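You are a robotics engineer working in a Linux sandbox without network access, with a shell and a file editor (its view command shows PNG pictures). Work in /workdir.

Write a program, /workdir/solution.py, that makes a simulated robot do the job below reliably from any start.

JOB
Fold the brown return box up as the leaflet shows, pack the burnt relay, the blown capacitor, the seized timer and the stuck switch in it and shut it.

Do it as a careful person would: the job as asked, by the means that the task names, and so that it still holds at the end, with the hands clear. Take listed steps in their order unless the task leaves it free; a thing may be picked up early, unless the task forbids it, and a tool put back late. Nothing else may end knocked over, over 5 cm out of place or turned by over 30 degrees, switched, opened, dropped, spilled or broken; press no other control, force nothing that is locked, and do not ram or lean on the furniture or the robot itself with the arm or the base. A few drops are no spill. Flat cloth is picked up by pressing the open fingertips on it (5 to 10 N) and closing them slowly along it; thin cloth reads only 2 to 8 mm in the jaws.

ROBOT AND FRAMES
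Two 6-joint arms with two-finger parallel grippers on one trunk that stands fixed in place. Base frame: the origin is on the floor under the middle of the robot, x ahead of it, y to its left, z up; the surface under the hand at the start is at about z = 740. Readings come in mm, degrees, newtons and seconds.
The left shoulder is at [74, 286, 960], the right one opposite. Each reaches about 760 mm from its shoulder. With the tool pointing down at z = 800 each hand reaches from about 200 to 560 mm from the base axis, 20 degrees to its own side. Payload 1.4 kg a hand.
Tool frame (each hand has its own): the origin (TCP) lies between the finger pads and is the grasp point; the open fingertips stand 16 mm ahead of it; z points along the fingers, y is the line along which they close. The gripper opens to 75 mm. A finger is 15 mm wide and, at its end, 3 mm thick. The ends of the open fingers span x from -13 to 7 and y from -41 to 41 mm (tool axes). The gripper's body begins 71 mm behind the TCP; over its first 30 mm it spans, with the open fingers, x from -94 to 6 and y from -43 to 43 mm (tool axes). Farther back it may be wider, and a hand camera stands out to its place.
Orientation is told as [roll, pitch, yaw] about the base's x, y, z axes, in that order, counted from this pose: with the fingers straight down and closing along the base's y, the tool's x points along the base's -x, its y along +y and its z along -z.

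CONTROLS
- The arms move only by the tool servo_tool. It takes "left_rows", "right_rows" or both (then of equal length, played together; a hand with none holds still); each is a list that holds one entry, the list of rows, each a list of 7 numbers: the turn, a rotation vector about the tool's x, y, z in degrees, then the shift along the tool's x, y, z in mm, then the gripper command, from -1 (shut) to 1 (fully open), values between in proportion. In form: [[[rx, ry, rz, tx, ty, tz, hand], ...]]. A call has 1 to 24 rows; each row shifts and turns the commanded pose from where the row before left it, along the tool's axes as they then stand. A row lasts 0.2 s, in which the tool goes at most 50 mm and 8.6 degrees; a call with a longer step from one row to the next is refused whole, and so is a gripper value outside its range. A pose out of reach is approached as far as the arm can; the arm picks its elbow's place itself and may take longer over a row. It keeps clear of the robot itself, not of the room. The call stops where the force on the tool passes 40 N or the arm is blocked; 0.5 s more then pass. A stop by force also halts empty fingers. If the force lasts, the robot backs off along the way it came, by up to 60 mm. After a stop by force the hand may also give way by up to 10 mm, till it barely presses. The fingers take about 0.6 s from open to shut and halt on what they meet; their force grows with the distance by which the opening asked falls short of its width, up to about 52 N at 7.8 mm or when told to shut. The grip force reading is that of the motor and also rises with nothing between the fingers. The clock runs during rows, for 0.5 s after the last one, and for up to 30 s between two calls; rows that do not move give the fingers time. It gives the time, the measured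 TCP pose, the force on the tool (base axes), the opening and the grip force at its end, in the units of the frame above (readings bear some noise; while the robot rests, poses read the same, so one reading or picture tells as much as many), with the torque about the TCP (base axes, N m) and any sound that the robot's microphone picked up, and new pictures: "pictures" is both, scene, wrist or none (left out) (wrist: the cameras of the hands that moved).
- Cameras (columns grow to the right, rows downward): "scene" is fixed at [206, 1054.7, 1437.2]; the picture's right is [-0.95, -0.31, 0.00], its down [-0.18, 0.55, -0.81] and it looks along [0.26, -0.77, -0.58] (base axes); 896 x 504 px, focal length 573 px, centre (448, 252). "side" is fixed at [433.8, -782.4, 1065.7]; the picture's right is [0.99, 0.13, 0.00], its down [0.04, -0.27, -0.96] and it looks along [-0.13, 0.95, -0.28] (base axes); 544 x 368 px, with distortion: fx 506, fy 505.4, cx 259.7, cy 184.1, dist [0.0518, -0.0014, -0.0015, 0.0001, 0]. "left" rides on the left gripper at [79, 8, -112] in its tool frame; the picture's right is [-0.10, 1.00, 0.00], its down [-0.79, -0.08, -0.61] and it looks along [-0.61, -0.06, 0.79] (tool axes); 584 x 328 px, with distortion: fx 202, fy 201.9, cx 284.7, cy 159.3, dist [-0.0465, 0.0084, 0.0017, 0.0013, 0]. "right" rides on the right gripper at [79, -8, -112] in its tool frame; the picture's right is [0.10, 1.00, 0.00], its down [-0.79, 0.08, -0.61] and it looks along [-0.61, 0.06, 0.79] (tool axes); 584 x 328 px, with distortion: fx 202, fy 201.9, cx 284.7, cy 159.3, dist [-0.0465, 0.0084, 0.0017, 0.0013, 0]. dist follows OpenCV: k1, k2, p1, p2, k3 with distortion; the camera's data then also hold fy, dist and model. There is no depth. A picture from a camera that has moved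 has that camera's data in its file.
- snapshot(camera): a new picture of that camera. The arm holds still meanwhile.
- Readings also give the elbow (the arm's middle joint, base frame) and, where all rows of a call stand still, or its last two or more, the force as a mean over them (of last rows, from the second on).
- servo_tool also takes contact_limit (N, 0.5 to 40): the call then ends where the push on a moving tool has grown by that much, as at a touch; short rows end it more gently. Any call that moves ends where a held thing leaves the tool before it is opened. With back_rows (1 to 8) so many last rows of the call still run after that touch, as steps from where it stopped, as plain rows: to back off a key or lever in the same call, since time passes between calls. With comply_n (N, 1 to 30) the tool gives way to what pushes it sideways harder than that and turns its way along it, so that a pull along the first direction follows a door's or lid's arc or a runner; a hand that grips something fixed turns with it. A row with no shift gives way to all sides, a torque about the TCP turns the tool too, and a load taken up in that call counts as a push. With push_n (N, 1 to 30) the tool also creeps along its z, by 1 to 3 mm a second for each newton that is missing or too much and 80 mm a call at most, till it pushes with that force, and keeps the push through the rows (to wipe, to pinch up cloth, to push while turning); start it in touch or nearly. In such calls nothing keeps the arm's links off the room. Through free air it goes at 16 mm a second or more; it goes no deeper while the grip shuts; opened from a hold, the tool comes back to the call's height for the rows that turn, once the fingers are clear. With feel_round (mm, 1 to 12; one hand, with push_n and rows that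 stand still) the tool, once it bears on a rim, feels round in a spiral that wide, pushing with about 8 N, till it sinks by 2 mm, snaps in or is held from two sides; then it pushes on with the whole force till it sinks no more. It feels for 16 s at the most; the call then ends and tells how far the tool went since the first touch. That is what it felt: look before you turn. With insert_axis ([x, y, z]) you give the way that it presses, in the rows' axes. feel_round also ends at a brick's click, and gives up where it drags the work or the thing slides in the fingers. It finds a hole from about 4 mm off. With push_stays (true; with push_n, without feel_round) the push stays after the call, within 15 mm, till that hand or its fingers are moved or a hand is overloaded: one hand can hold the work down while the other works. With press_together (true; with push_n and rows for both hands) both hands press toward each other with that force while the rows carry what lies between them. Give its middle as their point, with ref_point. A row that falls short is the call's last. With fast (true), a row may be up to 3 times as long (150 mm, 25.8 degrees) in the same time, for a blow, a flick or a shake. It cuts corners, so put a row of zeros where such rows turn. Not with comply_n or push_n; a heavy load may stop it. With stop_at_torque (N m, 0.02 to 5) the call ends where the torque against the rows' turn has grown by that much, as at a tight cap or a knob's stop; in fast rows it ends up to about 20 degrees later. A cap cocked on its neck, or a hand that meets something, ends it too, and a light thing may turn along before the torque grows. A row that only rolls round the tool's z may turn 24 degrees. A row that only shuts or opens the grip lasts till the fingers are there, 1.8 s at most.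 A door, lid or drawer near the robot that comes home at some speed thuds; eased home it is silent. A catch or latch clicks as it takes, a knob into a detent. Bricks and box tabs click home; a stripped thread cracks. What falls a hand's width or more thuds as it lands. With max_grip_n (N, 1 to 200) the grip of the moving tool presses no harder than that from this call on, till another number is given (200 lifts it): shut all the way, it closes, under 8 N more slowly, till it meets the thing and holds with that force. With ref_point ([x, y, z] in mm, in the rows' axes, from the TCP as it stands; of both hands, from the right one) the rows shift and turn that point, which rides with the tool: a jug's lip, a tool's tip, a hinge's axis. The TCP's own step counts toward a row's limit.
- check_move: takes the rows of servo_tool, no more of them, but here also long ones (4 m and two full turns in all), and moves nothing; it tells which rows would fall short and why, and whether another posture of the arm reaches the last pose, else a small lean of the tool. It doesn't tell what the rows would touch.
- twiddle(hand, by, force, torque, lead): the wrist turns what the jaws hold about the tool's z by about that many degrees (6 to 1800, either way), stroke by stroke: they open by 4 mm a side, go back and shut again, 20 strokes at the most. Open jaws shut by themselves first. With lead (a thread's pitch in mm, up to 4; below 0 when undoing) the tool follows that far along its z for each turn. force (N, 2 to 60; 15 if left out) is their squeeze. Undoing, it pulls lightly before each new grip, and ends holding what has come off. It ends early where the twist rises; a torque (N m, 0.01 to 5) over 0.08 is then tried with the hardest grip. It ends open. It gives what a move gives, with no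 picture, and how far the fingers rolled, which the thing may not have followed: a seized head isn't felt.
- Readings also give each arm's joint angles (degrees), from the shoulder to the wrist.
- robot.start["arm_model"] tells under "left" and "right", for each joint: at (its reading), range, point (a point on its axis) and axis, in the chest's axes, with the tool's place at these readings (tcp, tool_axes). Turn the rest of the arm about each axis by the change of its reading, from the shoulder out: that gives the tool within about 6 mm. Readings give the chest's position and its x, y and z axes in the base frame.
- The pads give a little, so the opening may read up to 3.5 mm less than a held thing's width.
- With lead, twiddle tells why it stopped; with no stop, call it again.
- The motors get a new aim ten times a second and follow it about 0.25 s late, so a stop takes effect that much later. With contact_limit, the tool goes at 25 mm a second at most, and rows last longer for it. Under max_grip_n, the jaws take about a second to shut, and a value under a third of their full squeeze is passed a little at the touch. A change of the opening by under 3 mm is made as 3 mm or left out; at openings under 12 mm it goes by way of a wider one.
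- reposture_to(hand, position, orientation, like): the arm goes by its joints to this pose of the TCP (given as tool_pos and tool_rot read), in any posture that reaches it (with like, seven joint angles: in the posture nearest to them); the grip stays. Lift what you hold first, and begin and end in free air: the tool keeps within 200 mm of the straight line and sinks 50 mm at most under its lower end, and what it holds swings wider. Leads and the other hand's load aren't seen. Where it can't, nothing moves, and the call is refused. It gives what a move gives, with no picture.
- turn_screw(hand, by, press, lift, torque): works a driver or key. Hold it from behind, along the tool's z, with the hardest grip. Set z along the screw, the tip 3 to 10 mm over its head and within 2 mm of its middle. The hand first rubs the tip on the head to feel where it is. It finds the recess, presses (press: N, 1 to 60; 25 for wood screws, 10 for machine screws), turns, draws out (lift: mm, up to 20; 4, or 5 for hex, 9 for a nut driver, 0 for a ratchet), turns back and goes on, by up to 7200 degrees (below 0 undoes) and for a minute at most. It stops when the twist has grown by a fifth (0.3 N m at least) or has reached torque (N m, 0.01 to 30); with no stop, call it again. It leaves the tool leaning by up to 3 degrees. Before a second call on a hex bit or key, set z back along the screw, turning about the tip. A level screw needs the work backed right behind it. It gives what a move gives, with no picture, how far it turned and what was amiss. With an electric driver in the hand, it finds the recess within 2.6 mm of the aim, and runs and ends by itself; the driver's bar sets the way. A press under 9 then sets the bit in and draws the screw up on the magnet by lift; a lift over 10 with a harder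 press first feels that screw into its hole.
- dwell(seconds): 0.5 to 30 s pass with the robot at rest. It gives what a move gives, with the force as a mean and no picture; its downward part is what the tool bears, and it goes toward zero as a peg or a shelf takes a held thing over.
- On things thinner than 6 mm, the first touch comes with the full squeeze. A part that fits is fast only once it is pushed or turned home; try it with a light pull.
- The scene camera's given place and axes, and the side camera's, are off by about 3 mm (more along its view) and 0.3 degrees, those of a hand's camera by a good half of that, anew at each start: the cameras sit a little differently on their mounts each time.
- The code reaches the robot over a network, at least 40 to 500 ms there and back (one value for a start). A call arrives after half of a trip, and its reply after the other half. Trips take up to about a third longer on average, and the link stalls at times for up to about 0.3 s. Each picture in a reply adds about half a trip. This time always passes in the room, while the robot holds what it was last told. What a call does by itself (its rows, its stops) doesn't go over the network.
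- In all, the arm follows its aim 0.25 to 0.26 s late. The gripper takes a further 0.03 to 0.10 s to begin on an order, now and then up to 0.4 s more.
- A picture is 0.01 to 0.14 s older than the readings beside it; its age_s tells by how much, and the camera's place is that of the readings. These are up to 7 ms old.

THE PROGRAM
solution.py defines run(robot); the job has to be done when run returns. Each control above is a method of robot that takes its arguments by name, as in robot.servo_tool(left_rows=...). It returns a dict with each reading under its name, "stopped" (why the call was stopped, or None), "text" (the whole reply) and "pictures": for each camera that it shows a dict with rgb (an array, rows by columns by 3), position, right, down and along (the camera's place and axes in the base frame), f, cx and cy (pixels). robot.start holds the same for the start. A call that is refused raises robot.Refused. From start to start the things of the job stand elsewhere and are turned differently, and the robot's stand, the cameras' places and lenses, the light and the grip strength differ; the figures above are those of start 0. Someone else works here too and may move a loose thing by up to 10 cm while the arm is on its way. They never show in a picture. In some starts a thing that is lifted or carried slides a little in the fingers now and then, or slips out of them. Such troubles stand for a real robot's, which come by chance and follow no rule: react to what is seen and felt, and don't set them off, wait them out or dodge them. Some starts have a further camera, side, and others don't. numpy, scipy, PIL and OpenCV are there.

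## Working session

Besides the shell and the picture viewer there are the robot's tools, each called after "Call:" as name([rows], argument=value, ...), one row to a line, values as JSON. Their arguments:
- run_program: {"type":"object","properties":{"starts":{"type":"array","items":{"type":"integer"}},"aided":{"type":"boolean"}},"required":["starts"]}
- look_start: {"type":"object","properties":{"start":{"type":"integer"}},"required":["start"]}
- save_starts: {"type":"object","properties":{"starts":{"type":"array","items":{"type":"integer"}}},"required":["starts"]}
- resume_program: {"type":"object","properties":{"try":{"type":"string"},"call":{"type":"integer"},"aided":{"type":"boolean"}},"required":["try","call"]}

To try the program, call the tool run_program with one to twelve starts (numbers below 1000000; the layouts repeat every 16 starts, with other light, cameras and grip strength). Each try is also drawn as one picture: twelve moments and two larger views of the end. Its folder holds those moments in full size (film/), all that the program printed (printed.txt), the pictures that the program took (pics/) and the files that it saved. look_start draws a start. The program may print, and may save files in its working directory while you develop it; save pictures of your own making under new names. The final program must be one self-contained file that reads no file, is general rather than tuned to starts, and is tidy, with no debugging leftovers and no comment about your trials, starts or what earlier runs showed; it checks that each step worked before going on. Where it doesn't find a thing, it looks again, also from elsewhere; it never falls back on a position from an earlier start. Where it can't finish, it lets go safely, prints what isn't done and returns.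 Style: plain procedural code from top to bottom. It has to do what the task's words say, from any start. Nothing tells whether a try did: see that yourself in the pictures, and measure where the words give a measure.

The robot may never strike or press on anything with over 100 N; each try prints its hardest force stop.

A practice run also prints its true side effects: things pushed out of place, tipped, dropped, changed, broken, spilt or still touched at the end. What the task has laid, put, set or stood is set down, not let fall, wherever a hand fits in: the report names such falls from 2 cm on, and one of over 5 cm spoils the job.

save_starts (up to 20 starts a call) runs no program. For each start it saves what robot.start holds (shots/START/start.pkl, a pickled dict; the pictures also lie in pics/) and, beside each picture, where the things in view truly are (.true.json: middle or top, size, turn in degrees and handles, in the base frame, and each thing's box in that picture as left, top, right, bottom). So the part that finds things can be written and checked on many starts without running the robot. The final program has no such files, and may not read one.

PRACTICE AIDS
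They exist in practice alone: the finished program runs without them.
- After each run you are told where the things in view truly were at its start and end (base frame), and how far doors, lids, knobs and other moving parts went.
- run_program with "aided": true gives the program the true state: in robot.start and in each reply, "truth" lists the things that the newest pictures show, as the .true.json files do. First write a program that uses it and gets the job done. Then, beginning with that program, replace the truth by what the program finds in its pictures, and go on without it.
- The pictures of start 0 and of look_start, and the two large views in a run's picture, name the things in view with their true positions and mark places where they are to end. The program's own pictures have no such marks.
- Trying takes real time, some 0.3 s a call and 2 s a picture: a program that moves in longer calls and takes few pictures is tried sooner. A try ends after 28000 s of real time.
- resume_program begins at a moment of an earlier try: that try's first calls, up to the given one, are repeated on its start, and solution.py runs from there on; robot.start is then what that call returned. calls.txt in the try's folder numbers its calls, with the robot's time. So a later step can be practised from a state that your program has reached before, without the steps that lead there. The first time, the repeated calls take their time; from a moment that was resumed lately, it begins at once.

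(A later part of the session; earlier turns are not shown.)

```bash
cd /workdir; for s in 176 179 181 183 184 185 187 189 190 191; do echo == $s; a=$(grep "===== 2 " runs/064_start$s/log.txt | awk '{print $NF}'); b=$(grep "===== 4 " runs/064_start$s/log.txt | awk '{print $NF}'); ./lg 064_start$s $a $b | grep -vE "push_blank|PUSH" | awk '/lift_edge/{ if ($3 !~ /,[0-9]\)$/ && $3 !~ /,1[0-2]\)$/) printf "   %s %s", $3, $4; next} /pin/{printf "\n %s %s", $2,$3; next} /(LS|RS)=|!!|#####/{printf "\n%s", substr($0,1,110)}'; echo; done
```

```text
== 176

 pin L(-119,17,-5)   R(82,-7,91) e(37,-8,7)   R(-24,-10,147) e(2,-3,-3)   R(123,-3,58) e(-1,1,3)   R(81,-1,91) e(38,-12,4)   R(12,-2,169) e(36,-3,20)   R(131,2,107) e(-1,-2,-1)
89 l: LS=17 BW=3 box(394,-21,741,4) |  LS=16 box(394,-21,733,3) 0.95
 pin R(115,20,2)   L(-100,-5,13) e(-30,-10,6)   L(-69,-1,91) e(-29,-3,-1)   L(-6,0,155) e(-30,11,-1)
!! ['left hand out of reach, : row 6 (row 6: the arm would meet the other arm; short by 14.0 mm and 7.0 degree   L(-108,-12,97) e(21,-8,-18)
100 r: LS=35 RS=14 box(395,-20,741,3) |  LS=16 RS=9 box(404,-21,742,3) 0.93
##### Trouble when trying to bend the right side: the right side did not bend.
104 s:  box(395,-20,741,3) | LOCATE scene True LS=16 RS=9 box(403,-17,740,3) 
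106 r:  box(395,-20,741,3) |  LS=16 RS=9 box(403,-18,741,3) 0.89
 pin R(116,19,2)
108 l: RS=10 box(395,-22,758,3 t10) |  LS=16 box(405,-38,732,3) 0.80   L(-124,-4,14) e(-1,-4,20)   L(-99,-4,15) e(-29,-8,6)   L(-60,2,95) e(-24,1,-1)   L(-19,-4,143) e(-43,9,-12)
!! ['left hand out of reach, : row 5 (row 5: the arm would meet the other arm; short by 12.0 mm and 7.0 degree   L(-103,-11,105) e(25,-7,-12)
115 r: RS=18 box(395,-34,741,5) |  LS=16 RS=11 box(405,-34,742,4) 0.91
== 179

 pin L(-117,20,3)   R(88,-5,86) e(43,-8,-2)   R(-22,-8,154) e(2,0,0)   R(122,-7,57) e(-2,-3,1)   R(86,-1,88) e(43,-12,0)   R(20,5,170) e(41,7,21)   R(134,1,105) e(1,-3,-3)
86 l: LS=17 box(390,-1,741,0) |  LS=17 box(385,4,742,0) 0.95
 pin R(121,17,1)   L(-67,-3,78) e(-24,-6,-3)   L(5,1,152) e(-20,9,7)   L(-132,-8,98) e(-1,-4,-6)
97 r: RS=16 LS=24 box(389,3,741,0) |  LS=17 RS=15 box(391,-0,739,-0) 0.90
== 181

 pin L(-118,20,5)   R(81,-6,83) e(39,-9,2)   R(-14,-9,140) e(10,1,-6)
!! ['right hand out of reach, : row 6 (row 6: the arm would meet the other arm; short by 11.0 mm and 6.0 degre   R(120,0,53) e(-4,4,3)   R(81,0,88) e(34,-11,-2)   R(33,-7,152) e(49,-5,0)
!! ['right hand out of reach, : row 7 (row 7: the arm would meet the other arm; short by 5.0 mm and 4.0 degree   R(98,8,79) e(-40,4,-31)
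150 l: LS=16 box(391,-3,742,-2) |  LS=16 box(390,-6,744,-3) 0.90
 pin R(120,17,-2)   L(-75,-1,82) e(-30,-3,-1)   L(-2,5,156) e(-26,13,7)
!! ['left hand out of reach, : row 6 (row 6: the arm would meet the other arm; short by 5.0 mm and 2.0 degrees   L(-108,-16,86) e(24,-12,-20)
163 r: LS=40 RS=16 box(389,-2,741,-2) |  LS=16 RS=10 box(398,2,736,-1) 0.94
== 183

 pin L(-116,19,2)   R(82,-3,92) e(38,-5,8)   R(-26,-9,153) e(-1,-1,3)   R(122,-1,60) e(-2,3,4)   R(80,0,89) e(39,-11,2)   R(12,1,168) e(36,2,20)   R(130,5,107) e(-1,2,0)
167 l: LS=17 BW=3 box(385,-7,741,3) |  LS=13 box(383,-12,741,3) 0.96
 pin R(121,19,1)   L(-67,-1,83) e(-26,-4,2)   L(-9,2,145) e(-34,12,1)
!! ['left hand out of reach, : row 6 (row 6: the arm would meet the other arm; short by 14.0 mm and 7.0 degree   L(-105,-11,85) e(24,-7,-19)
178 r: LS=39 RS=14 box(387,-2,741,2) |  LS=13 RS=8 box(395,-3,740,2) 0.90
##### Trouble when trying to bend the right side: the right side did not bend.
182 s:  box(387,-2,741,2) | LOCATE scene True LS=13 RS=8 box(394,-7,740,2) 
184 r:  box(387,-2,741,2) |  LS=13 RS=8 box(397,1,739,2) 0.96
 pin R(119,20,2)
186 l: RS=10 box(387,-4,758,2 t10) |  LS=13 box(398,-39,741,1) 0.75   L(-59,4,79) e(-17,2,-5)   L(-16,-4,136) e(-38,8,-11)
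!! ['left hand out of reach, : row 5 (row 5: the arm would meet the other arm; short by 9.0 mm and 5.0 degrees   L(-116,-9,95) e(17,-5,-11)
193 r: RS=16 box(388,0,741,1) |  LS=13 RS=11 box(398,-1,739,1) 0.92
== 184

 pin L(-119,18,3)   R(85,-4,84) e(41,-6,-1)   R(-22,-9,148) e(3,0,-2)   R(124,-3,56) e(0,0,3)   R(84,-1,89) e(37,-11,-1)   R(20,-3,168) e(40,-2,16)   R(138,3,107) e(1,-1,-4)
73 l: LS=16 box(397,-5,741,2) |  LS=15 box(400,-6,741,3) 0.92
 pin R(122,21,-1)   L(-73,-5,87) e(-29,-8,0)   L(-7,2,155) e(-30,12,3)
!! ['left hand out of reach, : row 6 (row 6: the arm would meet the other arm; short by 9.0 mm and 4.0 degrees   L(-109,-15,91) e(25,-11,-19)
84 r: LS=38 RS=14 box(398,1,741,0) |  LS=15 RS=12 box(401,1,737,2) 0.95
== 185

 pin L(-116,20,2)   R(84,-4,90) e(33,-6,6)   R(-20,-7,156) e(2,-1,2)   R(122,-3,57) e(-2,1,4)   R(84,-2,90) e(39,-13,3)   R(16,-1,168) e(39,-2,19)   R(134,6,106) e(0,2,-1)
98 l: LS=17 box(382,-11,742,2) |  LS=11 box(386,-7,737,2) 0.92
100 r:  box(382,-11,742,2) |  LS=11 box(388,-13,741,3) 0.91
 pin R(120,20,2)
102 l:  box(383,-8,742,2) |  LS=11 box(389,3,738,3) 0.80   L(-69,-1,88) e(-24,-4,-2)   L(4,1,164) e(-19,10,7)
!! ['left hand out of reach, : row 6 (row 6: the arm would meet the other arm; short by 5.0 mm and 2.0 degrees   L(-116,-14,95) e(18,-10,-19)
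109 r: LS=35 RS=16 BW=3 box(383,-7,741,1) |  LS=11 RS=15 box(389,-12,742,2) 0.93
== 187

 pin L(-118,19,0)   R(83,-3,85) e(40,-6,-1)   R(-25,-7,152) e(0,1,0)   R(123,-1,56) e(-1,2,0)   R(82,2,89) e(38,-9,-1)   R(21,1,169) e(42,3,17)
!! ['right hand out of reach, : row 8 (row 8: the arm would meet the other arm; short by 5.0 mm and 4.0 degree   R(93,-4,65) e(-41,-8,-46)
102 l: LS=15 box(399,-2,741,-4) |  LS=16 box(399,-1,738,-4) 0.91
 pin R(116,18,-4)   L(-70,-4,83) e(-27,-5,-2)   L(4,2,159) e(-22,10,10)   L(-131,-6,109) e(0,-3,1)
115 r: RS=16 LS=24 box(398,0,741,-3) |  LS=16 RS=10 box(403,2,734,-4) 0.94
== 189

 pin L(-116,18,3)   R(84,-3,85) e(40,-5,1)   R(-12,-9,141) e(11,1,-9)
!! ['right hand out of reach, : row 6 (row 6: the arm would meet the other arm; short by 11.0 mm and 5.0 degre   R(120,0,57) e(-4,4,5)   R(82,2,93) e(39,-9,4)   R(26,0,161) e(47,1,12)
!! ['right hand out of reach, : row 8 (row 8: the arm would meet the other arm; short by 9.0 mm and 7.0 degree   R(96,0,71) e(-38,-4,-37)
71 l: LS=16 box(393,17,741,-2) |  LS=9 box(400,10,742,-1) 0.93
##### Trouble when trying to bend the left side: the left side did not bend.
75 s:  box(393,17,741,-2) | LOCATE scene True LS=9 box(392,10,740,-2) 
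77 l:  box(393,17,741,-2) |  LS=9 box(398,10,741,-2) 0.95
 pin L(-115,18,2)
79 r: LS=9 BW=3 box(393,18,755,-2 t9) |   box(392,27,740,-1) 0.74   R(86,-4,91) e(38,-6,5)   R(33,-3,156) e(53,8,3)
!! ['right hand out of reach, : row 6 (row 6: the arm would meet the other arm; short by 7.0 mm and 5.0 degree   R(98,-9,79) e(-39,-5,-31)
86 l: LS=19 box(390,30,742,-3) |  LS=11 box(398,24,741,-2) 0.92
90 r:  box(390,30,742,-3) |  LS=11 box(393,31,741,-2) 0.94
 pin R(119,18,-2)
92 l:  box(390,30,742,-3) |  LS=11 box(393,20,741,-2) 0.81   L(-70,-4,84) e(-25,-6,3)   L(8,0,156) e(-18,6,8)   L(-131,-5,103) e(1,-1,-3)
99 r: LS=25 RS=17 box(392,31,741,-4) |  LS=11 RS=16 box(396,30,736,-2) 0.92
== 190

 pin L(-117,19,4)   R(83,-4,81) e(40,-6,-2)   R(-23,-7,150) e(2,1,2)   R(123,-2,58) e(-1,2,5)   R(80,0,88) e(39,-10,2)   R(16,0,166) e(40,1,21)   R(132,4,107) e(2,0,1)
105 l: LS=16 box(401,-16,741,-1) |  LS=15 box(399,-16,743,-1) 0.94
 pin R(117,18,-1)   L(-67,-1,81) e(-28,-3,-2)   L(0,0,150) e(-26,11,5)
!! ['left hand out of reach, : row 6 (row 6: the arm would meet the other arm; short by 7.0 mm and 4.0 degrees   L(-107,-11,85) e(22,-7,-19)
116 r: LS=39 RS=16 BW=3 box(403,-14,741,-2) |  LS=15 RS=14 box(408,-18,737,-1) 0.91
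== 191

 pin L(-118,17,-3)   R(86,-6,79) e(42,-8,-5)   R(-27,-6,149) e(-1,1,1)   R(125,-2,56) e(1,2,3)   R(82,0,89) e(38,-10,2)   R(18,-2,166) e(41,-3,18)   R(133,3,104) e(0,-1,-3)
120 l: LS=16 box(398,-17,741,5) |  LS=16 box(392,-16,735,4) 0.95
 pin R(120,19,-1)   L(-68,-1,90) e(-26,-4,3)   L(-14,4,151) e(-37,15,0)
!! ['left hand out of reach, : row 6 (row 6: the arm would meet the other arm; short by 4.0 mm and 2.0 degrees   L(-103,-15,91) e(28,-11,-19)
131 r: LS=36 RS=13 box(399,-13,741,4) |  LS=16 RS=12 box(406,-15,738,4) 0.88
```

```bash
cd /workdir; for s in 184 190 181 187; do echo == $s; a=$(grep "===== 4 " runs/064_start$s/log.txt | awk '{print $NF}'); b=$(grep "===== 6 " runs/064_start$s/log.txt | awk '{print $NF}'); ./lg 064_start$s $((a+1)) $b | grep -vE "push_blank|PUSH|get_under" | sed -E 's/^[0-9]+ sweep /  /; s/box\([^)]*\)//g; s/ F\(/ F(/' | awk '/^  /{printf "%s", $0; next} {printf "\n%s", substr($0,1,100)}'; echo; done
```

```text
== 184

88 r:   |  LS=15  0.84
89 pin R(40,0,2) e(-31,29,59) F(3,1,24)
90 l:   |  LS=15  0.67  L(-123,-3,10) e(-14,-5,-25) F(-3,0,-2)  L(-122,-4,14) e(-24,-8,-32) F(-4,-2,-4)  L(-119,-5,18) e(-33,-11,-37) F(-6,-1,-5)  L(-117,-5,22) e(-44,-14,-40) F(-7,0,-6)  L(-113,-5,29) e(-57,-16,-37) F(-9,2,-4)  L(-49,6,53) e(-14,-6,-10) F(1,0,0)  L(-124,-2,102) e(1,-2,-5) F(2,2,1)
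102 r: LS=61  |  LS=61  0.95
104 r:   |    0.86
105 pin R(39,-5,2) e(-33,28,58) F(4,0,23)
106 l:   |    0.92  L(-117,-1,23) e(-3,-1,-6) F(0,1,-1)  L(-106,-4,32) e(-6,-6,-10) F(-1,1,-1)  L(-93,-5,38) e(-13,-7,-5) F(-3,-3,-1)  L(-83,-5,38) e(-20,-7,-6) F(-3,-2,0)  L(-77,-5,37) e(-23,-9,-10) F(-2,2,-1)  L(-62,-7,13) e(9,16,67) F(-5,0,28)  L(-128,-4,102) e(-2,-4,-8) F(0,0,-2)
118 r: LS=84 LFe=-38 LBe=-38  |  LS=84 LFe=-38 LBe=-38  0.92
===== 5 raise the right side after call 118
120 l:   |    0.95
121 pin L(-39,-1,0) e(35,26,57) F(-4,0,23)
122 r:   |    0.92  R(126,4,20) e(14,3,-17) F(4,1,-3)  R(113,5,33) e(21,2,-13) F(5,-3,0)  R(89,4,40) e(21,-1,-4) F(7,-3,0)  R(76,4,38) e(26,0,-7) F(7,-5,1)  R(60,3,18) e(-5,26,68) F(7,0,29)  R(128,-2,100) e(1,-2,-7) F(0,-3,0)
133 l: RS=83 RFe=-36 RBe=-36  |  RS=83 RFe=-36 RBe=-25  0.92
===== 6 fold in the right front ear after call 133
== 190

120 r:   |  LS=15  0.78
121 pin R(40,-2,2) e(-34,27,54) F(3,0,21)
122 l:   |  LS=15  0.83  L(-121,0,19) e(-13,-1,-20) F(-2,1,-4)  L(-115,1,28) e(-24,-3,-21) F(-4,0,-3)  L(-100,1,42) e(-29,-4,-9) F(-5,-3,0)  L(-51,7,49) e(-3,1,3) F(-2,-3,0)  L(-127,0,108) e(-1,0,-1) F(1,2,-1)
132 r: LS=56  |  LS=46  0.92
134 r:   |  LS=46  0.93
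135 pin R(41,-5,-1) e(-33,27,53) F(2,-1,19)
136 l:   |  LS=46  0.86  L(-117,2,26) e(-3,1,-3) F(0,1,-1)  L(-103,0,38) e(-6,-2,-3) F(-2,-1,0)  L(-91,-3,41) e(-13,-4,0) F(-4,-4,0)  L(-76,-1,42) e(-14,-3,-1) F(-2,1,1)  L(-81,-4,-4) e(-13,23,54) F(-6,2,25)  L(-129,-1,105) e(-3,-1,-3) F(0,0,-1)
147 r: LS=60  |  LS=57  0.95
149 r:   |    0.84
150 pin R(41,-4,0) e(-33,26,53) F(3,0,21)
151 l:   |    0.92  L(-118,1,27) e(-4,1,-2) F(1,-2,1)  L(-104,-1,38) e(-6,-2,-3) F(-1,-2,-1)  L(-90,-2,42) e(-12,-3,1) F(-1,0,0)  L(-75,0,44) e(-13,-2,1) F(-1,0,1)  L(-74,0,42) e(-16,-3,-2) F(-1,1,0)  L(-58,-2,10) e(11,27,76) F(-4,0,30)  L(-128,0,105) e(-1,0,-3) F(0,0,-1)
163 r: LS=79 LFe=-15 LBe=-15  |  LS=79 LFe=-17 LBe=-10  0.93
===== 5 raise the right side after call 163
165 l:   |  LBe=-10  0.68
166 pin L(-37,-1,1) e(31,31,60) F(-3,0,21)
167 r:   |  LBe=-10  0.92  R(119,2,22) e(11,0,-12) F(5,0,-3)  R(104,2,36) e(17,-2,-8) F(4,2,-2)  R(84,1,40) e(20,-3,0) F(7,-4,0)  R(78,1,39) e(24,-2,-3) F(2,4,0)  R(59,0,20) e(-7,21,66) F(7,-2,30)  R(126,1,105) e(-1,0,-1) F(0,1,0)
178 l: RS=81 RFe=-31 RBe=-31  |  LBe=-10 RS=82 RFe=-29 RBe=-30  0.93
180 l:   |  LBe=-10  0.91
181 pin L(-39,-3,2) e(34,31,62) F(-1,0,21)
182 r:   |  LBe=-10  0.91  R(114,2,24) e(0,1,-2) F(1,1,1)  R(96,3,42) e(1,1,3) F(2,-4,0)  R(79,2,42) e(7,1,3) F(2,-2,0)  R(54,0,13) e(-14,23,66) F(7,0,30)  R(128,0,104) e(1,-1,-2) F(0,-4,-1)
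192 l: RS=89 RFe=-39 RBe=-39  |  LBe=-10 RS=90 RFe=-38 RBe=-38  0.90
===== 6 fold in the right front ear after call 192
== 181

167 r:   |  LS=16 RS=10  0.85
168 pin R(40,-2,3) e(-37,26,57) F(2,2,22)
169 l:   |  LS=16 RS=10  0.72  L(-124,-2,16) e(-15,-4,-22) F(-3,3,-6)  L(-121,-3,25) e(-27,-6,-23) F(-4,-1,-4)  L(-114,-4,32) e(-37,-10,-22) F(-7,-5,-4)  L(-99,-4,35) e(-42,-12,-17) F(-5,-1,-1)  L(-38,5,50) e(-2,-3,2) F(-3,-4,0)  L(-128,-2,106) e(-3,-2,-2) F(2,3,0)
180 r: LS=57  |  LS=55 RS=10  0.93
182 r:   |  RS=10  0.91
183 pin R(40,-4,0) e(-37,25,54) F(2,0,21)
184 l:   |  RS=10  0.89  L(-118,-2,25) e(-3,-2,-3) F(0,3,-1)  L(-106,-5,36) e(-7,-6,-6) F(-2,-2,1)  L(-94,-6,40) e(-14,-8,-2) F(-4,-3,0)  L(-81,-5,40) e(-18,-8,-3) F(-1,2,-1)  L(-76,-5,40) e(-21,-8,-5) F(-3,0,0)  L(-75,-5,40) e(-24,-9,-7) F(-4,-3,-1)  L(-54,-6,17) e(14,17,70) F(-4,0,29)  L(-127,-5,105) e(0,-5,-4) F(0,-3,0)
197 r: LS=83 LFe=-37 LBe=-37  |  LS=82 LFe=-37 LBe=-30 RS=10  0.91
199 r:   |  LBe=-30 RS=10  0.86
200 pin R(38,-4,0) e(-37,25,54) F(2,2,21)
201 l:   |  LBe=-30 RS=10  0.90  L(-117,-4,24) e(-3,-4,-4) F(0,2,-1)  L(-101,-3,38) e(-2,-4,-3) F(-2,-4,0)  L(-85,-3,40) e(-8,-5,-1) F(-1,0,1)  L(-56,-5,8) e(13,22,70) F(-7,-1,31)  L(-129,-4,104) e(-3,-4,-4) F(0,-3,-1)
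211 r: LS=91 LBe=-41 LFe=-41  |  LS=85 LFe=-45 LBe=-43 RS=10  0.89
===== 5 raise the right side after call 211
213 l:   |  LS=85 RS=10  0.89
214 pin L(-39,-5,2) e(32,27,58) F(-3,1,22)
215 r:   |  LS=85 RS=10  0.95  R(121,1,18) e(12,-1,-14) F(2,0,-3)  R(109,4,31) e(21,0,-11) F(4,1,0)  R(84,3,38) e(19,-3,-1) F(5,-4,0)  R(75,3,37) e(23,-1,-2) F(3,3,2)  R(61,-1,15) e(-7,19,65) F(5,1,29)  R(127,-2,97) e(0,-2,-6) F(-1,2,-2)
226 l: RS=78 RFe=-13 RBe=-13  |  LS=85 RS=78 RFe=-14 RBe=-12  0.87
228 l:   |  LS=85  0.73
229 pin L(-40,-4,0) e(32,25,56) F(-1,1,22)
230 r:   |  LS=85  0.91  R(116,-2,18) e(2,-2,-5) F(0,1,-1)  R(99,-1,33) e(1,-3,-3) F(0,-1,0)  R(81,-2,36) e(7,-3,1) F(4,-3,2)  R(62,-5,8) e(-8,18,65) F(8,0,30)  R(127,-4,96) e(1,-4,-7) F(0,1,0)
240 l: RS=83  |  LS=85 RS=83  0.85
===== 6 fold in the right front ear after call 240
== 187

117 r:   |  LS=16 RS=10  0.88
118 pin R(40,-3,4) e(-39,26,58) F(4,-2,22)
119 l:   |  LS=16 RS=10  0.91  L(-117,-2,19) e(-10,-3,-16) F(-2,1,-3)  L(-107,-1,29) e(-18,-4,-16) F(-3,-2,-3)  L(-91,-2,35) e(-23,-7,-8) F(-2,0,-2)  L(-83,-2,36) e(-34,-6,-9) F(-6,-1,-1)  L(-70,-1,40) e(-27,-7,-7) F(-4,-3,0)  L(-54,-2,20) e(10,21,71) F(-2,0,23)  L(-126,-2,104) e(0,-2,-2) F(0,-2,-1)
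131 r: LS=84 LFe=-38 LBe=-38  |  LS=83 LFe=-39 LBe=-30 RS=10  0.96
133 r:   |  LBe=-30 RS=10  0.85
134 pin R(41,-4,3) e(-37,26,57) F(3,-1,24)
135 l:   |  LBe=-30 RS=10  0.89  L(-117,0,25) e(-3,0,-2) F(0,-2,1)  L(-100,-2,39) e(-2,-3,0) F(0,-2,-1)  L(-82,0,42) e(-7,-1,3) F(-4,-4,0)  L(-56,-2,12) e(8,26,72) F(-7,0,29)  L(-127,-2,104) e(-1,-1,-2) F(0,0,-1)
145 r: LS=90 LBe=-41 LFe=-41  |  LS=88 LFe=-41 LBe=-42 RS=10  0.90
===== 5 raise the right side after call 145
147 l:   |  RS=10  0.89
148 pin L(-41,-2,1) e(28,29,58) F(-4,0,21)
149 r: LS=87  |  RS=10  0.92  R(119,2,17) e(11,0,-15) F(2,0,-4)  R(110,2,31) e(21,-2,-12) F(6,0,1)  R(91,2,39) e(25,-4,-3) F(6,-3,2)  R(80,2,36) e(32,-3,-7) F(7,-1,1)  R(75,1,36) e(31,-4,-9) F(4,0,1)  R(62,-1,17) e(-8,19,67) F(7,-2,30)  R(126,0,98) e(-1,0,-7) F(0,0,-1)
161 l: RS=84 RFe=-38 RBe=-38  |  RS=82 RFe=-37 RBe=-30  0.93
163 l:   |  RBe=-30  0.67
164 pin L(-41,-6,-2) e(29,26,54) F(-2,-1,19)
165 r: LS=83  |  LS=88 RBe=-30  0.92  R(116,2,18) e(2,1,-6) F(0,0,0)  R(103,1,31) e(3,-1,-6) F(1,-2,0)  R(84,3,37) e(5,1,0) F(4,-3,2)  R(66,-2,8) e(-6,21,65) F(9,-1,32)  R(127,0,100) e(1,0,-6) F(-1,2,-1)
175 l: RS=90  |  LS=88 RS=89  0.75
===== 6 fold in the right front ear after call 175
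```

```bash
cd /workdir; grep -h "!!" runs/064_start1*/log.txt | sed -E 's/[0-9]+(\.[0-9]+)?/N/g' | sort | uniq -c | sort -rn | cut -c1-330 | head -20; sed -n '/^80 /,/^102 /p' runs/064_start184/log.txt | cut -c1-150
```

```text
     21       !! ['stopped in row N (right hand): the held thing left the tool; the commanded pose is now the measured one']
     18       !! ['left hand out of reach, approached as far as the arm can: row N (row N: the arm would meet the other arm; short by N mm and N degrees)']
      9       !! ['stopped in row N (right hand): the force on the tool passed its limit at N N (the readings are from after the stop); the commanded pose is now the measured one']
      8       !! ['right hand out of reach, approached as far as the arm can: row N (row N: the arm would meet the other arm; short by N mm and N degrees)']
      7       !! ['heard: click, click']
      6       !! ['stopped in row N (left hand): the force on the tool passed its limit at N N (the readings are from after the stop); the commanded pose is now the measured one']
      2       !! ['right hand out of reach, approached as far as the arm can: row N (row N: joint N at its end (N is at the shoulder); short by N mm and N degrees)']
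      1       !! ['stopped in row N (left hand): the held thing left the tool; the commanded pose is now the measured one']
      1       !! ['heard: click, click', 'stopped in row N (right hand): the force on the tool passed its limit at N N (the readings are from after the stop); the commanded pose is now the measured one']
80 522/171 bend_side>lift_edge r8 L(-73,-5,87) e(-29,-8,0) F(-4,-0,-0) o70 
81 531/173 bend_side>lift_edge r6 L(-7,2,155) e(-30,12,3) F(-5,1,0) o70  
      !! ['left hand out of reach, approached as far as the arm can: row 6 (row 6: the arm would meet the other arm; short by 9.0 mm and 4.0 degrees)'
82 544/176 bend_side>lift_edge r11 L(-109,-15,91) e(25,-11,-19) F(2,4,0) o70 
83 550/178 bend_side>unpin r8 R(121,14,97) e(1,-2,-7) F(1,1,-1) o0 
84     bend_side>look right TRUE LS=38 RS=14 BW=2 box(398,1,741,0 t0)
        FIT LS=15 RS=12 box(401,1,737,2) err(4,-1,1) off(-6,13,-3) good 0.95 of 76 [14, 4, [('right side', 0, 36)]] cpu 0.3
===== 4 raise the left side after call 84
85 558/181 poise>go_both r7 L(-140,-8,52) e(28,-8,-15) F(0,0,1) o0 R(41,0,66) e(1,0,3) F(0,0,2) o0 
86 562/182 go_both>go r1 L(-140,-8,52) e(28,-8,-15) F(1,0,-1) o0 
87 564/183 go_both>go r1 L(-167,-5,62) e(1,-5,-5) F(0,1,-2) o0 
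88     poise>look right TRUE LS=38 RS=14 BW=2 box(398,1,741,0 t0)
        FIT LS=15 RS=12 box(396,-1,738,2) err(6,-1,2) off(-6,13,-3) good 0.84 of 63  cpu 0.2
89 575/186 raise_side>pin r12 R(40,-0,2) e(-31,29,59) F(3,1,24) o0 
90     raise_side>look left TRUE RS=14 LS=38 BW=2 box(398,1,741,0 t0)
        FIT LS=15 RS=12 box(403,-22,742,3) err(-1,4,4) off(-2,2,1) good 0.67 of 39  cpu 0.1
91 585/189 raise_side>get_under r6 L(-167,1,2) e(3,-0,11) F(-3,-4,8) o0 
92 592/190 raise_side>get_under r6 L(-131,-1,3) e(-5,-1,-2) F(-2,2,-0) o0 
93 596/192 raise_side>sweep r2 L(-123,-3,10) e(-14,-5,-25) F(-3,-0,-2) o0 
94 601/192 raise_side>sweep r1 L(-122,-4,14) e(-24,-8,-32) F(-4,-2,-4) o0 
95 604/193 raise_side>sweep r1 L(-119,-5,18) e(-33,-11,-37) F(-6,-1,-5) o0 
96 607/194 raise_side>sweep r1 L(-117,-5,22) e(-44,-14,-40) F(-7,0,-6) o0 
97 611/195 raise_side>sweep r1 L(-113,-5,29) e(-57,-16,-37) F(-9,2,-4) o0 
98 615/196 raise_side>sweep r2 L(-49,6,53) e(-14,-6,-10) F(1,-0,0) o0 
99 622/198 raise_side>sweep r6 L(-124,-2,102) e(1,-2,-5) F(2,2,1) o0 
100 629/200 raise_side>unpin r8 R(21,-7,92) e(3,-1,-7) F(1,-2,-1) o0 
101 633/202 raise_side>go r5 R(-21,-19,105) e(4,1,-0) F(3,-5,-1) o0 
102     raise_side>look right TRUE LS=61 RS=14 BW=2 box(398,-1,741,1 t0)
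```

```bash
cd /workdir; for s in 184 190; do echo == $s; a=$(grep "===== 10 " runs/064_start$s/log.txt | awk '{print $NF}'); ./lg 064_start$s $((a-1)) $((a+62)) | grep -vE "take_wall|slide|rock|grip R.*o2$" | sed -E 's/\(the readings.*//' | cut -c1-150; done
```

```text
== 184
192 l: LBe=90 LS=80 box(398,-1,741,0) |  LS=84 LBe=89 RS=83 box(398,-1,741,1) 0.79
===== 10 fold the front wall after call 193
196 r:  box(398,-1,741,0) |  RS=83 box(397,-3,741,2) 0.91
198 settle R(91,-2,27) e(-2,0,-1) F(0,1,0) o40
201 settle R(169,76,25) e(-1,-2,-7) F(0,-1,1) o2
203 r: RS=84 box(384,-169,741,86) |   box(392,-169,741,88) 0.69
205 r:  box(384,-169,741,86) |   box(383,-161,739,87) 0.88
213 l: LS=85 FW=23 box(385,-176,741,84) |   box(382,-174,743,86) 0.81
214 pin L(-12,19,0) e(34,-59,90) F(0,3,21)
215 r:  box(385,-177,741,84) |   box(381,-179,737,85) 0.88
216 get_under R(1,-205,2) e(-1,4,12) F(1,-2,6)
217 get_under R(5,-179,3) e(5,-10,-2) F(2,-5,3) o1
218 roll_front R(-1,-112,80) e(0,-7,-8) F(3,-3,0) o1
219 roll_front R(2,-65,48) e(5,-8,0) F(2,-5,2) o46
220 roll_front R(3,-64,48) e(6,-1,10) F(-1,-6,10) o35
221 roll_front R(3,-64,50) e(7,2,24) F(0,-8,16) o29
222 roll_front R(3,-63,55) e(5,-4,42) F(-2,-7,28) o28
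223 roll_front R(1,-63,50) e(4,1,52) F(-2,-6,32) o28
224 roll_front R(-2,-63,58) e(4,2,72) F(1,0,4) o28
!! ['stopped in row 2 (right hand): the force on the tool passed its limit at 40 N 
225 roll_front L(-9,24,6) e(41,-57,85) F(0,2,19)
226 roll_front R(-7,-62,59) e(3,5,81) F(0,-1,5) o28
!! ['stopped in row 11 (right hand): the force on the tool passed its limit at 43 N 
227 roll_front L(-7,23,6) e(40,-58,87) F(0,3,19)
228 roll_front R(-5,-60,52) e(-6,8,39) F(-3,-1,28) o22
229 roll_front R(-5,-63,51) e(-6,8,38) F(-2,0,30) o17
230 roll_front R(-5,-68,51) e(-6,7,38) F(-1,0,30) o10
231 grip R(-5,-72,51) e(-6,3,38) F(-1,0,29)
##### Trouble when trying to fold the front wall: the inner wall did not roll in.
238 s: WT=50 FW=53 box(382,-152,741,84) | LOCATE scene True WT=56 box(384,-159,740,84) 
242 s:  box(382,-152,741,84) | LOCATE scene True WT=56 box(383,-159,740,84) 
242 s:  box(382,-152,741,84) |  WT=56 box(379,-146,743,84) 0.61
243 pin L(-11,18,0) e(35,-51,83) F(0,2,22)
244 r:  box(382,-153,741,84) |  WT=56 box(379,-154,738,84) 0.79
245 get_under R(3,-208,0) e(1,0,9) F(1,-3,5)
246 get_under R(-1,-170,2) e(-1,-1,-2) F(1,-1,-1)
247 roll_front R(-1,-109,84) e(0,-4,-2) F(1,-1,0)
248 roll_front R(1,-56,69) e(3,1,23) F(-2,-6,14) o47
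249 roll_front R(1,-52,65) e(4,12,29) F(0,-1,9) o34
250 roll_front R(1,-51,55) e(5,17,31) F(-2,-1,13) o26
251 roll_front R(1,-48,48) e(2,12,37) F(-3,0,21) o27
252 roll_front R(2,-49,45) e(4,16,49) F(-2,0,29) o26
253 roll_front R(7,-37,10) e(12,30,25) F(-2,5,11) o29
254 roll_front R(7,-42,10) e(5,26,-1) F(1,6,-1) o21
255 roll_front R(6,-46,11) e(5,26,0) F(0,7,-1) o18
== 190
251 l: LBe=88 box(404,-14,741,-2) |  LBe=87 RS=90 RFe=102 RBe=83 box(403,-19,744,-2) 0.94
===== 10 fold the front wall after call 252
255 r:  box(404,-14,741,-2) |  RS=90 RFe=102 RBe=83 box(403,-23,741,-2) 0.88
259 settle R(143,84,28) e(-4,9,5) F(-2,3,3) o2
261 r: RS=90 box(390,-169,741,88) |  RFe=102 RBe=83 box(396,-167,739,88) 0.94
263 r:  box(390,-169,741,88) |  RFe=102 RBe=83 box(390,-167,739,88) 0.90
271 l: FW=23 box(394,-172,741,87) |  RFe=102 RBe=83 box(391,-179,749,88) 0.82
272 pin L(-12,19,0) e(36,-60,93) F(0,1,18)
273 r:  box(394,-173,741,87) |  RFe=102 RBe=83 box(391,-176,739,87) 0.90
274 get_under R(2,-211,-5) e(3,0,5) F(0,0,0)
275 get_under R(1,-204,-2) e(1,-35,0) F(-1,-13,8)
276 roll_front R(2,-111,77) e(3,-7,-4) F(3,-4,0)
277 roll_front R(5,-64,52) e(8,-8,11) F(3,-8,4) o46
278 roll_front R(4,-63,48) e(8,-1,18) F(1,-5,6) o35
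279 roll_front R(5,-65,44) e(10,1,26) F(1,-6,14) o29
280 roll_front R(4,-63,19) e(7,-4,15) F(2,-1,5) o29
281 roll_front R(4,-65,15) e(8,-2,25) F(0,0,0) o26
!! ['stopped in row 1 (right hand): the held thing left the tool
282 roll_front L(-11,15,10) e(37,-60,87) F(0,3,20)
283 roll_front R(3,-64,1) e(11,1,23) F(0,-3,16) o26
284 roll_front R(3,-67,3) e(3,1,-3) F(0,1,0) o22
!! ['stopped in row 2 (right hand): the held thing left the tool
285 roll_front L(-11,14,10) e(37,-60,88) F(0,2,19)
286 roll_front R(3,-72,3) e(3,0,-3) F(0,0,-1) o18
!! ['stopped in row 2 (right hand): the held thing left the tool
287 roll_front L(-10,13,10) e(37,-60,89) F(-1,1,19)
288 roll_front R(3,-76,3) e(3,-1,-3) F(0,-1,-1) o10
!! ['stopped in row 2 (right hand): the held thing left the tool
289 roll_front L(-9,12,10) e(37,-60,89) F(-2,2,19)
290 grip R(3,-76,3) e(0,0,0) F(0,0,0) o9
292 seat_tabs R(2,-73,23) e(-3,7,-5) F(-1,2,-2) o20
293 grip R(1,-76,24) e(-3,4,-4) F(-1,0,0) o11
294 seat_tabs R(2,-77,1) e(15,9,35) F(2,1,22) o9
295 seat_tabs R(3,-76,4) e(-3,5,3) F(-1,2,1) o20
296 seat_tabs R(2,-74,10) e(-4,7,-6) F(0,2,-2) o20
297 grip R(2,-77,10) e(-4,4,-6) F(1,2,0) o9
298 seat_tabs R(0,-78,-4) e(17,11,52) F(0,0,31) o9
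299 seat_tabs R(3,-78,2) e(-1,4,6) F(0,1,3) o20
300 seat_tabs R(28,-73,12) e(-16,7,-2) F(-1,2,0) o20
301 grip R(29,-78,12) e(-15,3,-1) F(-3,1,-1) o9
302 seat_tabs R(29,-78,-1) e(12,10,62) F(-1,1,30) o9
303 seat_tabs R(31,-77,3) e(-13,4,4) F(-2,1,1) o20
304 seat_tabs R(-6,-71,15) e(18,9,0) F(6,1,-2) o20
305 grip R(-8,-76,15) e(16,4,0) F(2,0,0) o10
306 seat_tabs R(-9,-77,0) e(31,10,40) F(0,-1,26) o9
307 seat_tabs R(-13,-75,4) e(12,6,4) F(-1,2,0) o20
##### Trouble when trying to fold the front wall: the tabs did not click into their slots.
313 s: WT=34 IW=72 FW=52 RFe=89 box(394,-175,741,86) | LOCATE scene True WT=56 IW=32 RFe=102 box(398,-176,740,87) 
```

```bash
cd /workdir; for s in 187 176; do echo == $s; a=$(grep "===== 10 " runs/064_start$s/log.txt | awk '{print $NF}'); b=$(grep "===== 11 " runs/064_start$s/log.txt | awk '{print $NF}'); ./lg 064_start$s $((a+18)) $b | grep -vE "take_wall|slide|rock|grip R.*o2$" | sed -E 's/\(the readings.*//' | cut -c1-150; done; for s in 176 179 181 183 184 185 187 189 190 191; do echo -n "$s: "; awk '/===== 10/{f=1} f&&/roll_front>look right TRUE|poise>look left TRUE/{print; n++} n==2{exit}' runs/064_start$s/log.txt | tail -1 | sed -E 's/.*TRUE//'; done
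```

```text
== 187
255 l: LS=91 FW=23 box(388,-173,741,84) |  RFe=101 RBe=83 box(388,-178,747,86) 0.54
256 pin L(-14,19,-1) e(36,-59,91) F(-1,4,20)
257 r:  box(388,-173,741,84) |  RFe=101 box(382,-174,735,85) 0.93
258 get_under R(2,-207,2) e(3,5,12) F(3,-2,4)
259 get_under R(1,-171,2) e(1,-3,-3) F(1,-2,0)
260 roll_front R(1,-111,81) e(2,-7,-7) F(2,-4,-1)
261 roll_front R(4,-62,49) e(7,-6,1) F(2,-5,4) o46
262 roll_front R(4,-66,45) e(8,-3,7) F(-1,-3,6) o35
263 roll_front R(5,-68,39) e(10,-1,13) F(1,-6,9) o28
264 roll_front R(6,-66,24) e(8,-7,12) F(-1,-2,7) o28
265 roll_front R(5,-67,6) e(8,-3,8) F(1,-1,8) o28
266 roll_front R(5,-69,7) e(4,0,-6) F(3,0,-2) o25
267 roll_front R(5,-73,7) e(4,-1,-5) F(1,-1,-2) o18
268 roll_front R(4,-79,8) e(3,-4,-5) F(2,1,0) o14
!! ['stopped in row 2 (right hand): the held thing left the tool
269 roll_front L(-6,15,10) e(38,-57,88) F(-2,2,20)
270 grip R(4,-79,8) e(0,0,0) F(2,1,0) o9
272 seat_tabs R(5,-79,27) e(0,0,-3) F(2,0,0) o20
273 grip R(5,-79,27) e(-1,0,-3) F(1,1,0) o10
274 seat_tabs R(3,-80,22) e(13,8,50) F(0,1,30) o10
!! ['heard: click, click']
275 seat_tabs R(2,-80,23) e(-1,0,1) F(0,1,1) o20
280 seat_tabs R(4,-77,71) e(0,0,-1) F(2,0,0) o38
281 settle R(4,-77,68) e(0,0,1) F(0,1,0) o38
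282 seat_tabs R(-2,-75,51) e(47,-5,50) F(-3,-2,34) o41
283 seat_tabs R(3,-78,96) e(0,0,-3) F(0,0,-1) o41
284 r: WT=86 IW=93 FW=89 LFe=90 RBe=85 box(389,-175,741,84) |   box(394,-176,738,84) 0.97
===== 11 bend the back wall after call 284
== 176
283 l: LS=87 FW=23 box(394,-173,741,93) |  LFe=92 box(398,-170,736,92) 0.59
284 pin L(-16,20,-1) e(33,-64,89) F(-1,4,20)
285 r:  box(394,-173,741,93) |  LFe=92 box(397,-175,739,93) 0.95
286 get_under R(3,-210,7) e(1,0,18) F(-3,1,5)
287 get_under R(0,-173,10) e(0,-4,0) F(1,-1,0)
288 roll_front R(0,-113,89) e(1,-9,-5) F(1,-2,0)
289 roll_front R(0,-65,55) e(4,-10,4) F(1,-2,4) o46
290 roll_front R(0,-64,53) e(4,-3,12) F(1,-3,5) o34
291 roll_front R(0,-67,45) e(5,-3,18) F(2,-3,6) o28
292 roll_front R(-1,-65,34) e(4,-8,20) F(1,-2,9) o28
293 roll_front R(1,-66,14) e(7,-4,14) F(-1,0,5) o28
294 roll_front R(1,-69,13) e(0,-1,-4) F(0,0,-3) o24
295 roll_front R(1,-75,15) e(1,-3,-3) F(-1,0,1) o9
296 roll_front R(1,-77,14) e(1,-2,-3) F(1,-1,-1) o13
!! ['stopped in row 2 (right hand): the held thing left the tool
297 roll_front L(-13,24,-5) e(36,-64,88) F(1,2,18)
298 grip R(1,-77,14) e(0,0,0) F(-1,0,0) o9
300 seat_tabs R(4,-77,33) e(0,0,0) F(-1,-1,-1) o20
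301 grip R(4,-78,33) e(1,-1,0) F(1,0,1) o9
302 seat_tabs R(3,-77,2) e(19,4,31) F(2,0,18) o9
!! ['heard: click, click']
303 seat_tabs R(2,-77,4) e(0,0,2) F(-1,0,0) o20
308 seat_tabs R(2,-76,75) e(0,-1,-1) F(0,1,1) o40
309 settle R(2,-75,74) e(1,-1,2) F(1,0,0) o40
310 seat_tabs R(-11,-72,46) e(47,-12,47) F(-1,-1,26) o40
311 seat_tabs R(-1,-75,101) e(-2,0,-3) F(0,0,-1) o40
312 r: WT=91 IW=89 FW=89 box(395,-174,741,93) |   box(394,-178,737,92) 0.98
===== 11 bend the back wall after call 312
176:  LBe=87 LS=87 BW=4 RBe=87 RS=86 LFe=87 FW=23 RFe=88 box(394,-173,741,93 t0)
179:  LBe=87 BW=3 LS=86 RBe=88 RS=86 LFe=88 RFe=86 FW=21 box(388,-165,741,90 t0)
181:  LBe=86 LS=92 RBe=80 RS=83 LFe=88 FW=22 RFe=85 box(386,-186,741,82 t0)
183:  LBe=84 BW=2 LS=90 RBe=90 RS=85 LFe=87 RFe=89 FW=22 box(389,-171,741,99 t0)
184:  LBe=89 BW=2 LS=85 RBe=87 RS=83 LFe=87 FW=23 RFe=86 box(385,-177,741,84 t0)
185:  LBe=89 BW=3 LS=85 RBe=88 RS=89 LFe=86 RFe=85 FW=22 box(392,-162,741,88 t0)
187:  LBe=85 BW=2 LS=91 RBe=87 RS=88 LFe=87 RFe=88 FW=23 box(388,-173,741,84 t0)
189:  LBe=84 BW=3 LS=89 RBe=88 RS=89 LFe=88 FW=22 RFe=87 box(384,-180,741,82 t0)
190:  BW=2 LBe=86 RBe=88 LS=80 RS=89 LFe=87 RFe=86 FW=23 box(394,-173,741,87 t0)
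191:  LBe=85 LS=88 BW=2 RBe=83 RS=90 LFe=88 FW=23 RFe=86 box(388,-175,741,90 t0)
```

```bash
cd /workdir; for s in 189 183; do echo == $s; a=$(grep "===== 13 " runs/064_start$s/log.txt | awk '{print $NF}'); ./lg 064_start$s $((a+8)) $((a+66)) | grep -vE "take_wall|slide|rock|grip R.*o2$|settle" | sed -E 's/\(the readings.*//; s/box\([^)]*\) \|/|/' | awk '/sweep/{printf " %s %s %s;", $3,$4,$5; next} {printf "\n%s", substr($0,1,140)}'; echo; done
```

```text
== 189

346 r:  |  LBe=82 box(317,-67,739,16) 0.96
348 r:  |  LBe=82 box(328,-70,739,16) 0.75
349 l:  |  LBe=82 box(331,-72,746,16) 0.44
350 get_under L(-156,215,8) e(-1,4,23) F(-4,0,6) o1
351 get_under L(-110,220,14) e(-6,0,3) F(0,-1,1) o1
352 fold_on_lid L(-110,219,9) e(9,23,37) F(-2,-1,10)
353 pin R(10,187,-7) e(-16,60,85) F(3,2,21) L(-110,219,9) e(9,24,37) F(-2,-2,7) L(-109,220,18) e(-18,-7,-29) F(-1,1,-6); L(-107,219,27) e(-29,-8,-31) F(0,4,-6); L(-93,218,38) e(-32,-9,-21) F(-5,-4,-2); L(-74,217,39) e(-32,-7,-10) F(-8,-4,0); L(-77,207,0) e(3,28,40) F(-1,3,12); L(-123,217,109) e(-2,-3,-4) F(1,0,0);
362 r: LW=53 |  BW=21 LBe=82 LW=54 box(331,-68,738,16) 0.96
364 r:  |  BW=21 LBe=82 box(328,-75,736,15) 0.33
365 l:  |  BW=21 LBe=82 box(328,-73,745,16) 0.00
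366 get_under L(-157,215,9) e(0,6,24) F(-4,-2,7) o1
367 get_under L(-110,219,16) e(-6,-1,4) F(0,0,1) o1
368 fold_on_lid L(-111,217,9) e(8,20,37) F(-3,-1,10)
369 pin R(17,187,-6) e(-16,73,85) F(3,1,22) L(-111,217,10) e(8,20,37) F(-2,-1,8) L(-107,221,30) e(-5,-2,-2) F(0,2,-2); L(-98,219,41) e(-11,-2,-2) F(-4,-3,-1); L(-85,220,42) e(-14,-1,1) F(-4,-3,0); L(-61,219,42) e(-4,-3,-3) F(4,4,-1); L(-65,205,4) e(16,26,43) F(-2,-2,11); L(-122,215,111) e(0,-5,-4) F(-1,0,1);
378 r: LW=46 |  BW=22 LBe=82 LW=52 box(331,-68,738,16) 0.93
380 r:  |  BW=22 LBe=82 LW=52 box(328,-75,736,15) 0.29
381 l:  |  BW=22 LBe=82 LW=52 box(328,-71,745,16) 0.00
382 get_under L(-158,215,9) e(-1,6,23) F(-4,-2,7)
383 get_under L(-110,219,15) e(-6,-1,3) F(-1,-1,0) o1
384 fold_on_lid L(-110,217,10) e(9,20,37) F(-3,-2,8)
385 pin R(17,189,-6) e(-16,74,87) F(3,2,22) L(-110,217,10) e(9,21,37) F(-2,0,7) L(-106,222,31) e(-4,-1,-2) F(1,2,-1); L(-95,220,41) e(-11,-2,-1) F(-3,-2,0); L(-72,220,43) e(-3,-1,2) F(2,3,-1); L(-64,205,4) e(16,26,43) F(-2,-2,10); L(-125,218,112) e(-3,-2,-2) F(2,2,-1);
393 r:  |  BW=21 LBe=82 LW=52 box(329,-69,738,16) 0.96
##### Trouble when trying to fold the left wing: the left wing does not stand.
396 s:  | LOCATE scene True  box(317,-79,740,14) 
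398 r:  |  BW=21 LBe=82 LW=52 box(325,-70,737,15) 0.53
399 l:  |  BW=21 LBe=82 LW=52 box(321,-73,745,15) 0.09
400 get_under L(-154,215,9) e(-1,3,23) F(-3,-1,7)
401 get_under L(-111,217,13) e(-7,-3,2) F(-2,-2,2) o1
402 fold_on_lid L(-111,217,9) e(6,17,37) F(-4,-2,11)
403 pin R(11,194,-6) e(-14,64,84) F(5,3,22) L(-111,217,9) e(6,18,37) F(-3,-1,8)
== 183

441 r:  |  IW=90 box(312,-72,741,20) 0.89
443 r:  |  IW=90 box(308,-61,740,21) 0.44
444 l:  |  IW=90 box(303,-66,740,22) 0.88
445 get_under L(-151,219,11) e(3,5,23) F(-6,-4,10)
446 get_under L(-131,222,16) e(-27,2,2) F(2,2,-1)
!! ['stopped in row 8 (left hand): the force on the tool passed its limit at 40 N 
447 fold_on_lid L(-127,219,11) e(-1,20,31) F(-14,-1,20)
448 pin R(16,198,2) e(-11,74,84) F(4,2,22) L(-127,220,11) e(-1,20,31) F(-13,-2,17) L(-126,221,19) e(-26,-7,-33) F(-4,2,-5); L(-124,222,25) e(-36,-8,-42) F(-4,1,-5); L(-114,223,37) e(-45,-9,-42) F(-5,0,-4); L(-77,224,51) e(-35,-6,-24) F(-6,-1,-2); L(-35,225,58) e(-3,0,0) F(-2,-1,0); L(-121,221,113) e(1,0,-3) F(2,2,0);
457 r: LW=48 |  IW=90 LW=51 box(310,-62,741,21) 0.90
459 r:  |  IW=90 box(309,-61,740,21) 0.68
460 l:  |  IW=90 box(302,-61,740,22) 0.97
461 get_under L(-153,220,11) e(6,9,23) F(-7,-2,12)
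462 get_under L(-106,222,16) e(-2,1,2) F(-2,0,2)
463 fold_on_lid L(-107,221,13) e(18,24,34) F(-1,0,6)
464 pin R(17,198,2) e(-13,73,85) F(4,1,23) L(-107,221,13) e(18,24,33) F(0,0,7) L(-105,224,29) e(-3,0,-7) F(-1,-1,1); L(-97,221,37) e(-10,-1,-7) F(-4,-2,0); L(-88,219,38) e(-17,-2,-5) F(-5,-2,-2); L(-77,220,42) e(-20,-2,-5) F(-1,1,1); L(-72,221,43) e(-21,-2,-6) F(0,2,2); L(-77,208,5) e(5,23,31) F(-4,-1,13); L(-123,219,111) e(-1,-1,-4) F(1,2,-2);
474 r: LW=55 |  IW=90 LW=56 box(307,-61,741,21) 0.90
476 r:  |  IW=90 box(308,-61,740,21) 0.75
477 l:  |  IW=90 box(301,-60,740,22) 0.77
478 get_under L(-154,217,11) e(6,7,23) F(-5,0,9)
479 get_under L(-146,222,15) e(-42,2,1) F(0,-1,-1)
!! ['stopped in row 7 (left hand): the force on the tool passed its limit at 40 N 
480 fold_on_lid L(-135,222,11) e(-10,24,31) F(-19,-3,21)
481 pin R(17,195,2) e(-14,71,84) F(3,-2,22) L(-134,223,11) e(-9,24,31) F(-17,-1,20) L(-121,221,35) e(-4,-2,-6) F(1,0,0); L(-102,220,45) e(-8,-2,-4) F(-3,-3,0); L(-91,219,43) e(-16,-2,0) F(-4,-2,2); L(-80,220,47) e(-19,-2,1) F(1,1,5); L(-71,221,44) e(-18,-2,-4) F(0,2,1); L(-78,209,5) e(4,24,31) F(-3,0,12); L(-124,218,111) e(-2,-2,-5) F(0,0,0);
491 r:  |  IW=90 box(309,-62,741,21) 0.93
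##### Trouble when trying to fold the left wing: the left wing does not stand.
494 s:  | LOCATE scene True IW=90 box(314,-73,740,24) 
496 r:  |  IW=90 box(311,-68,740,24) 0.60
497 l:  |  IW=90 box(304,-67,741,23) 0.66
498 get_under L(-153,216,11) e(5,8,24) F(-9,-2,14)
```

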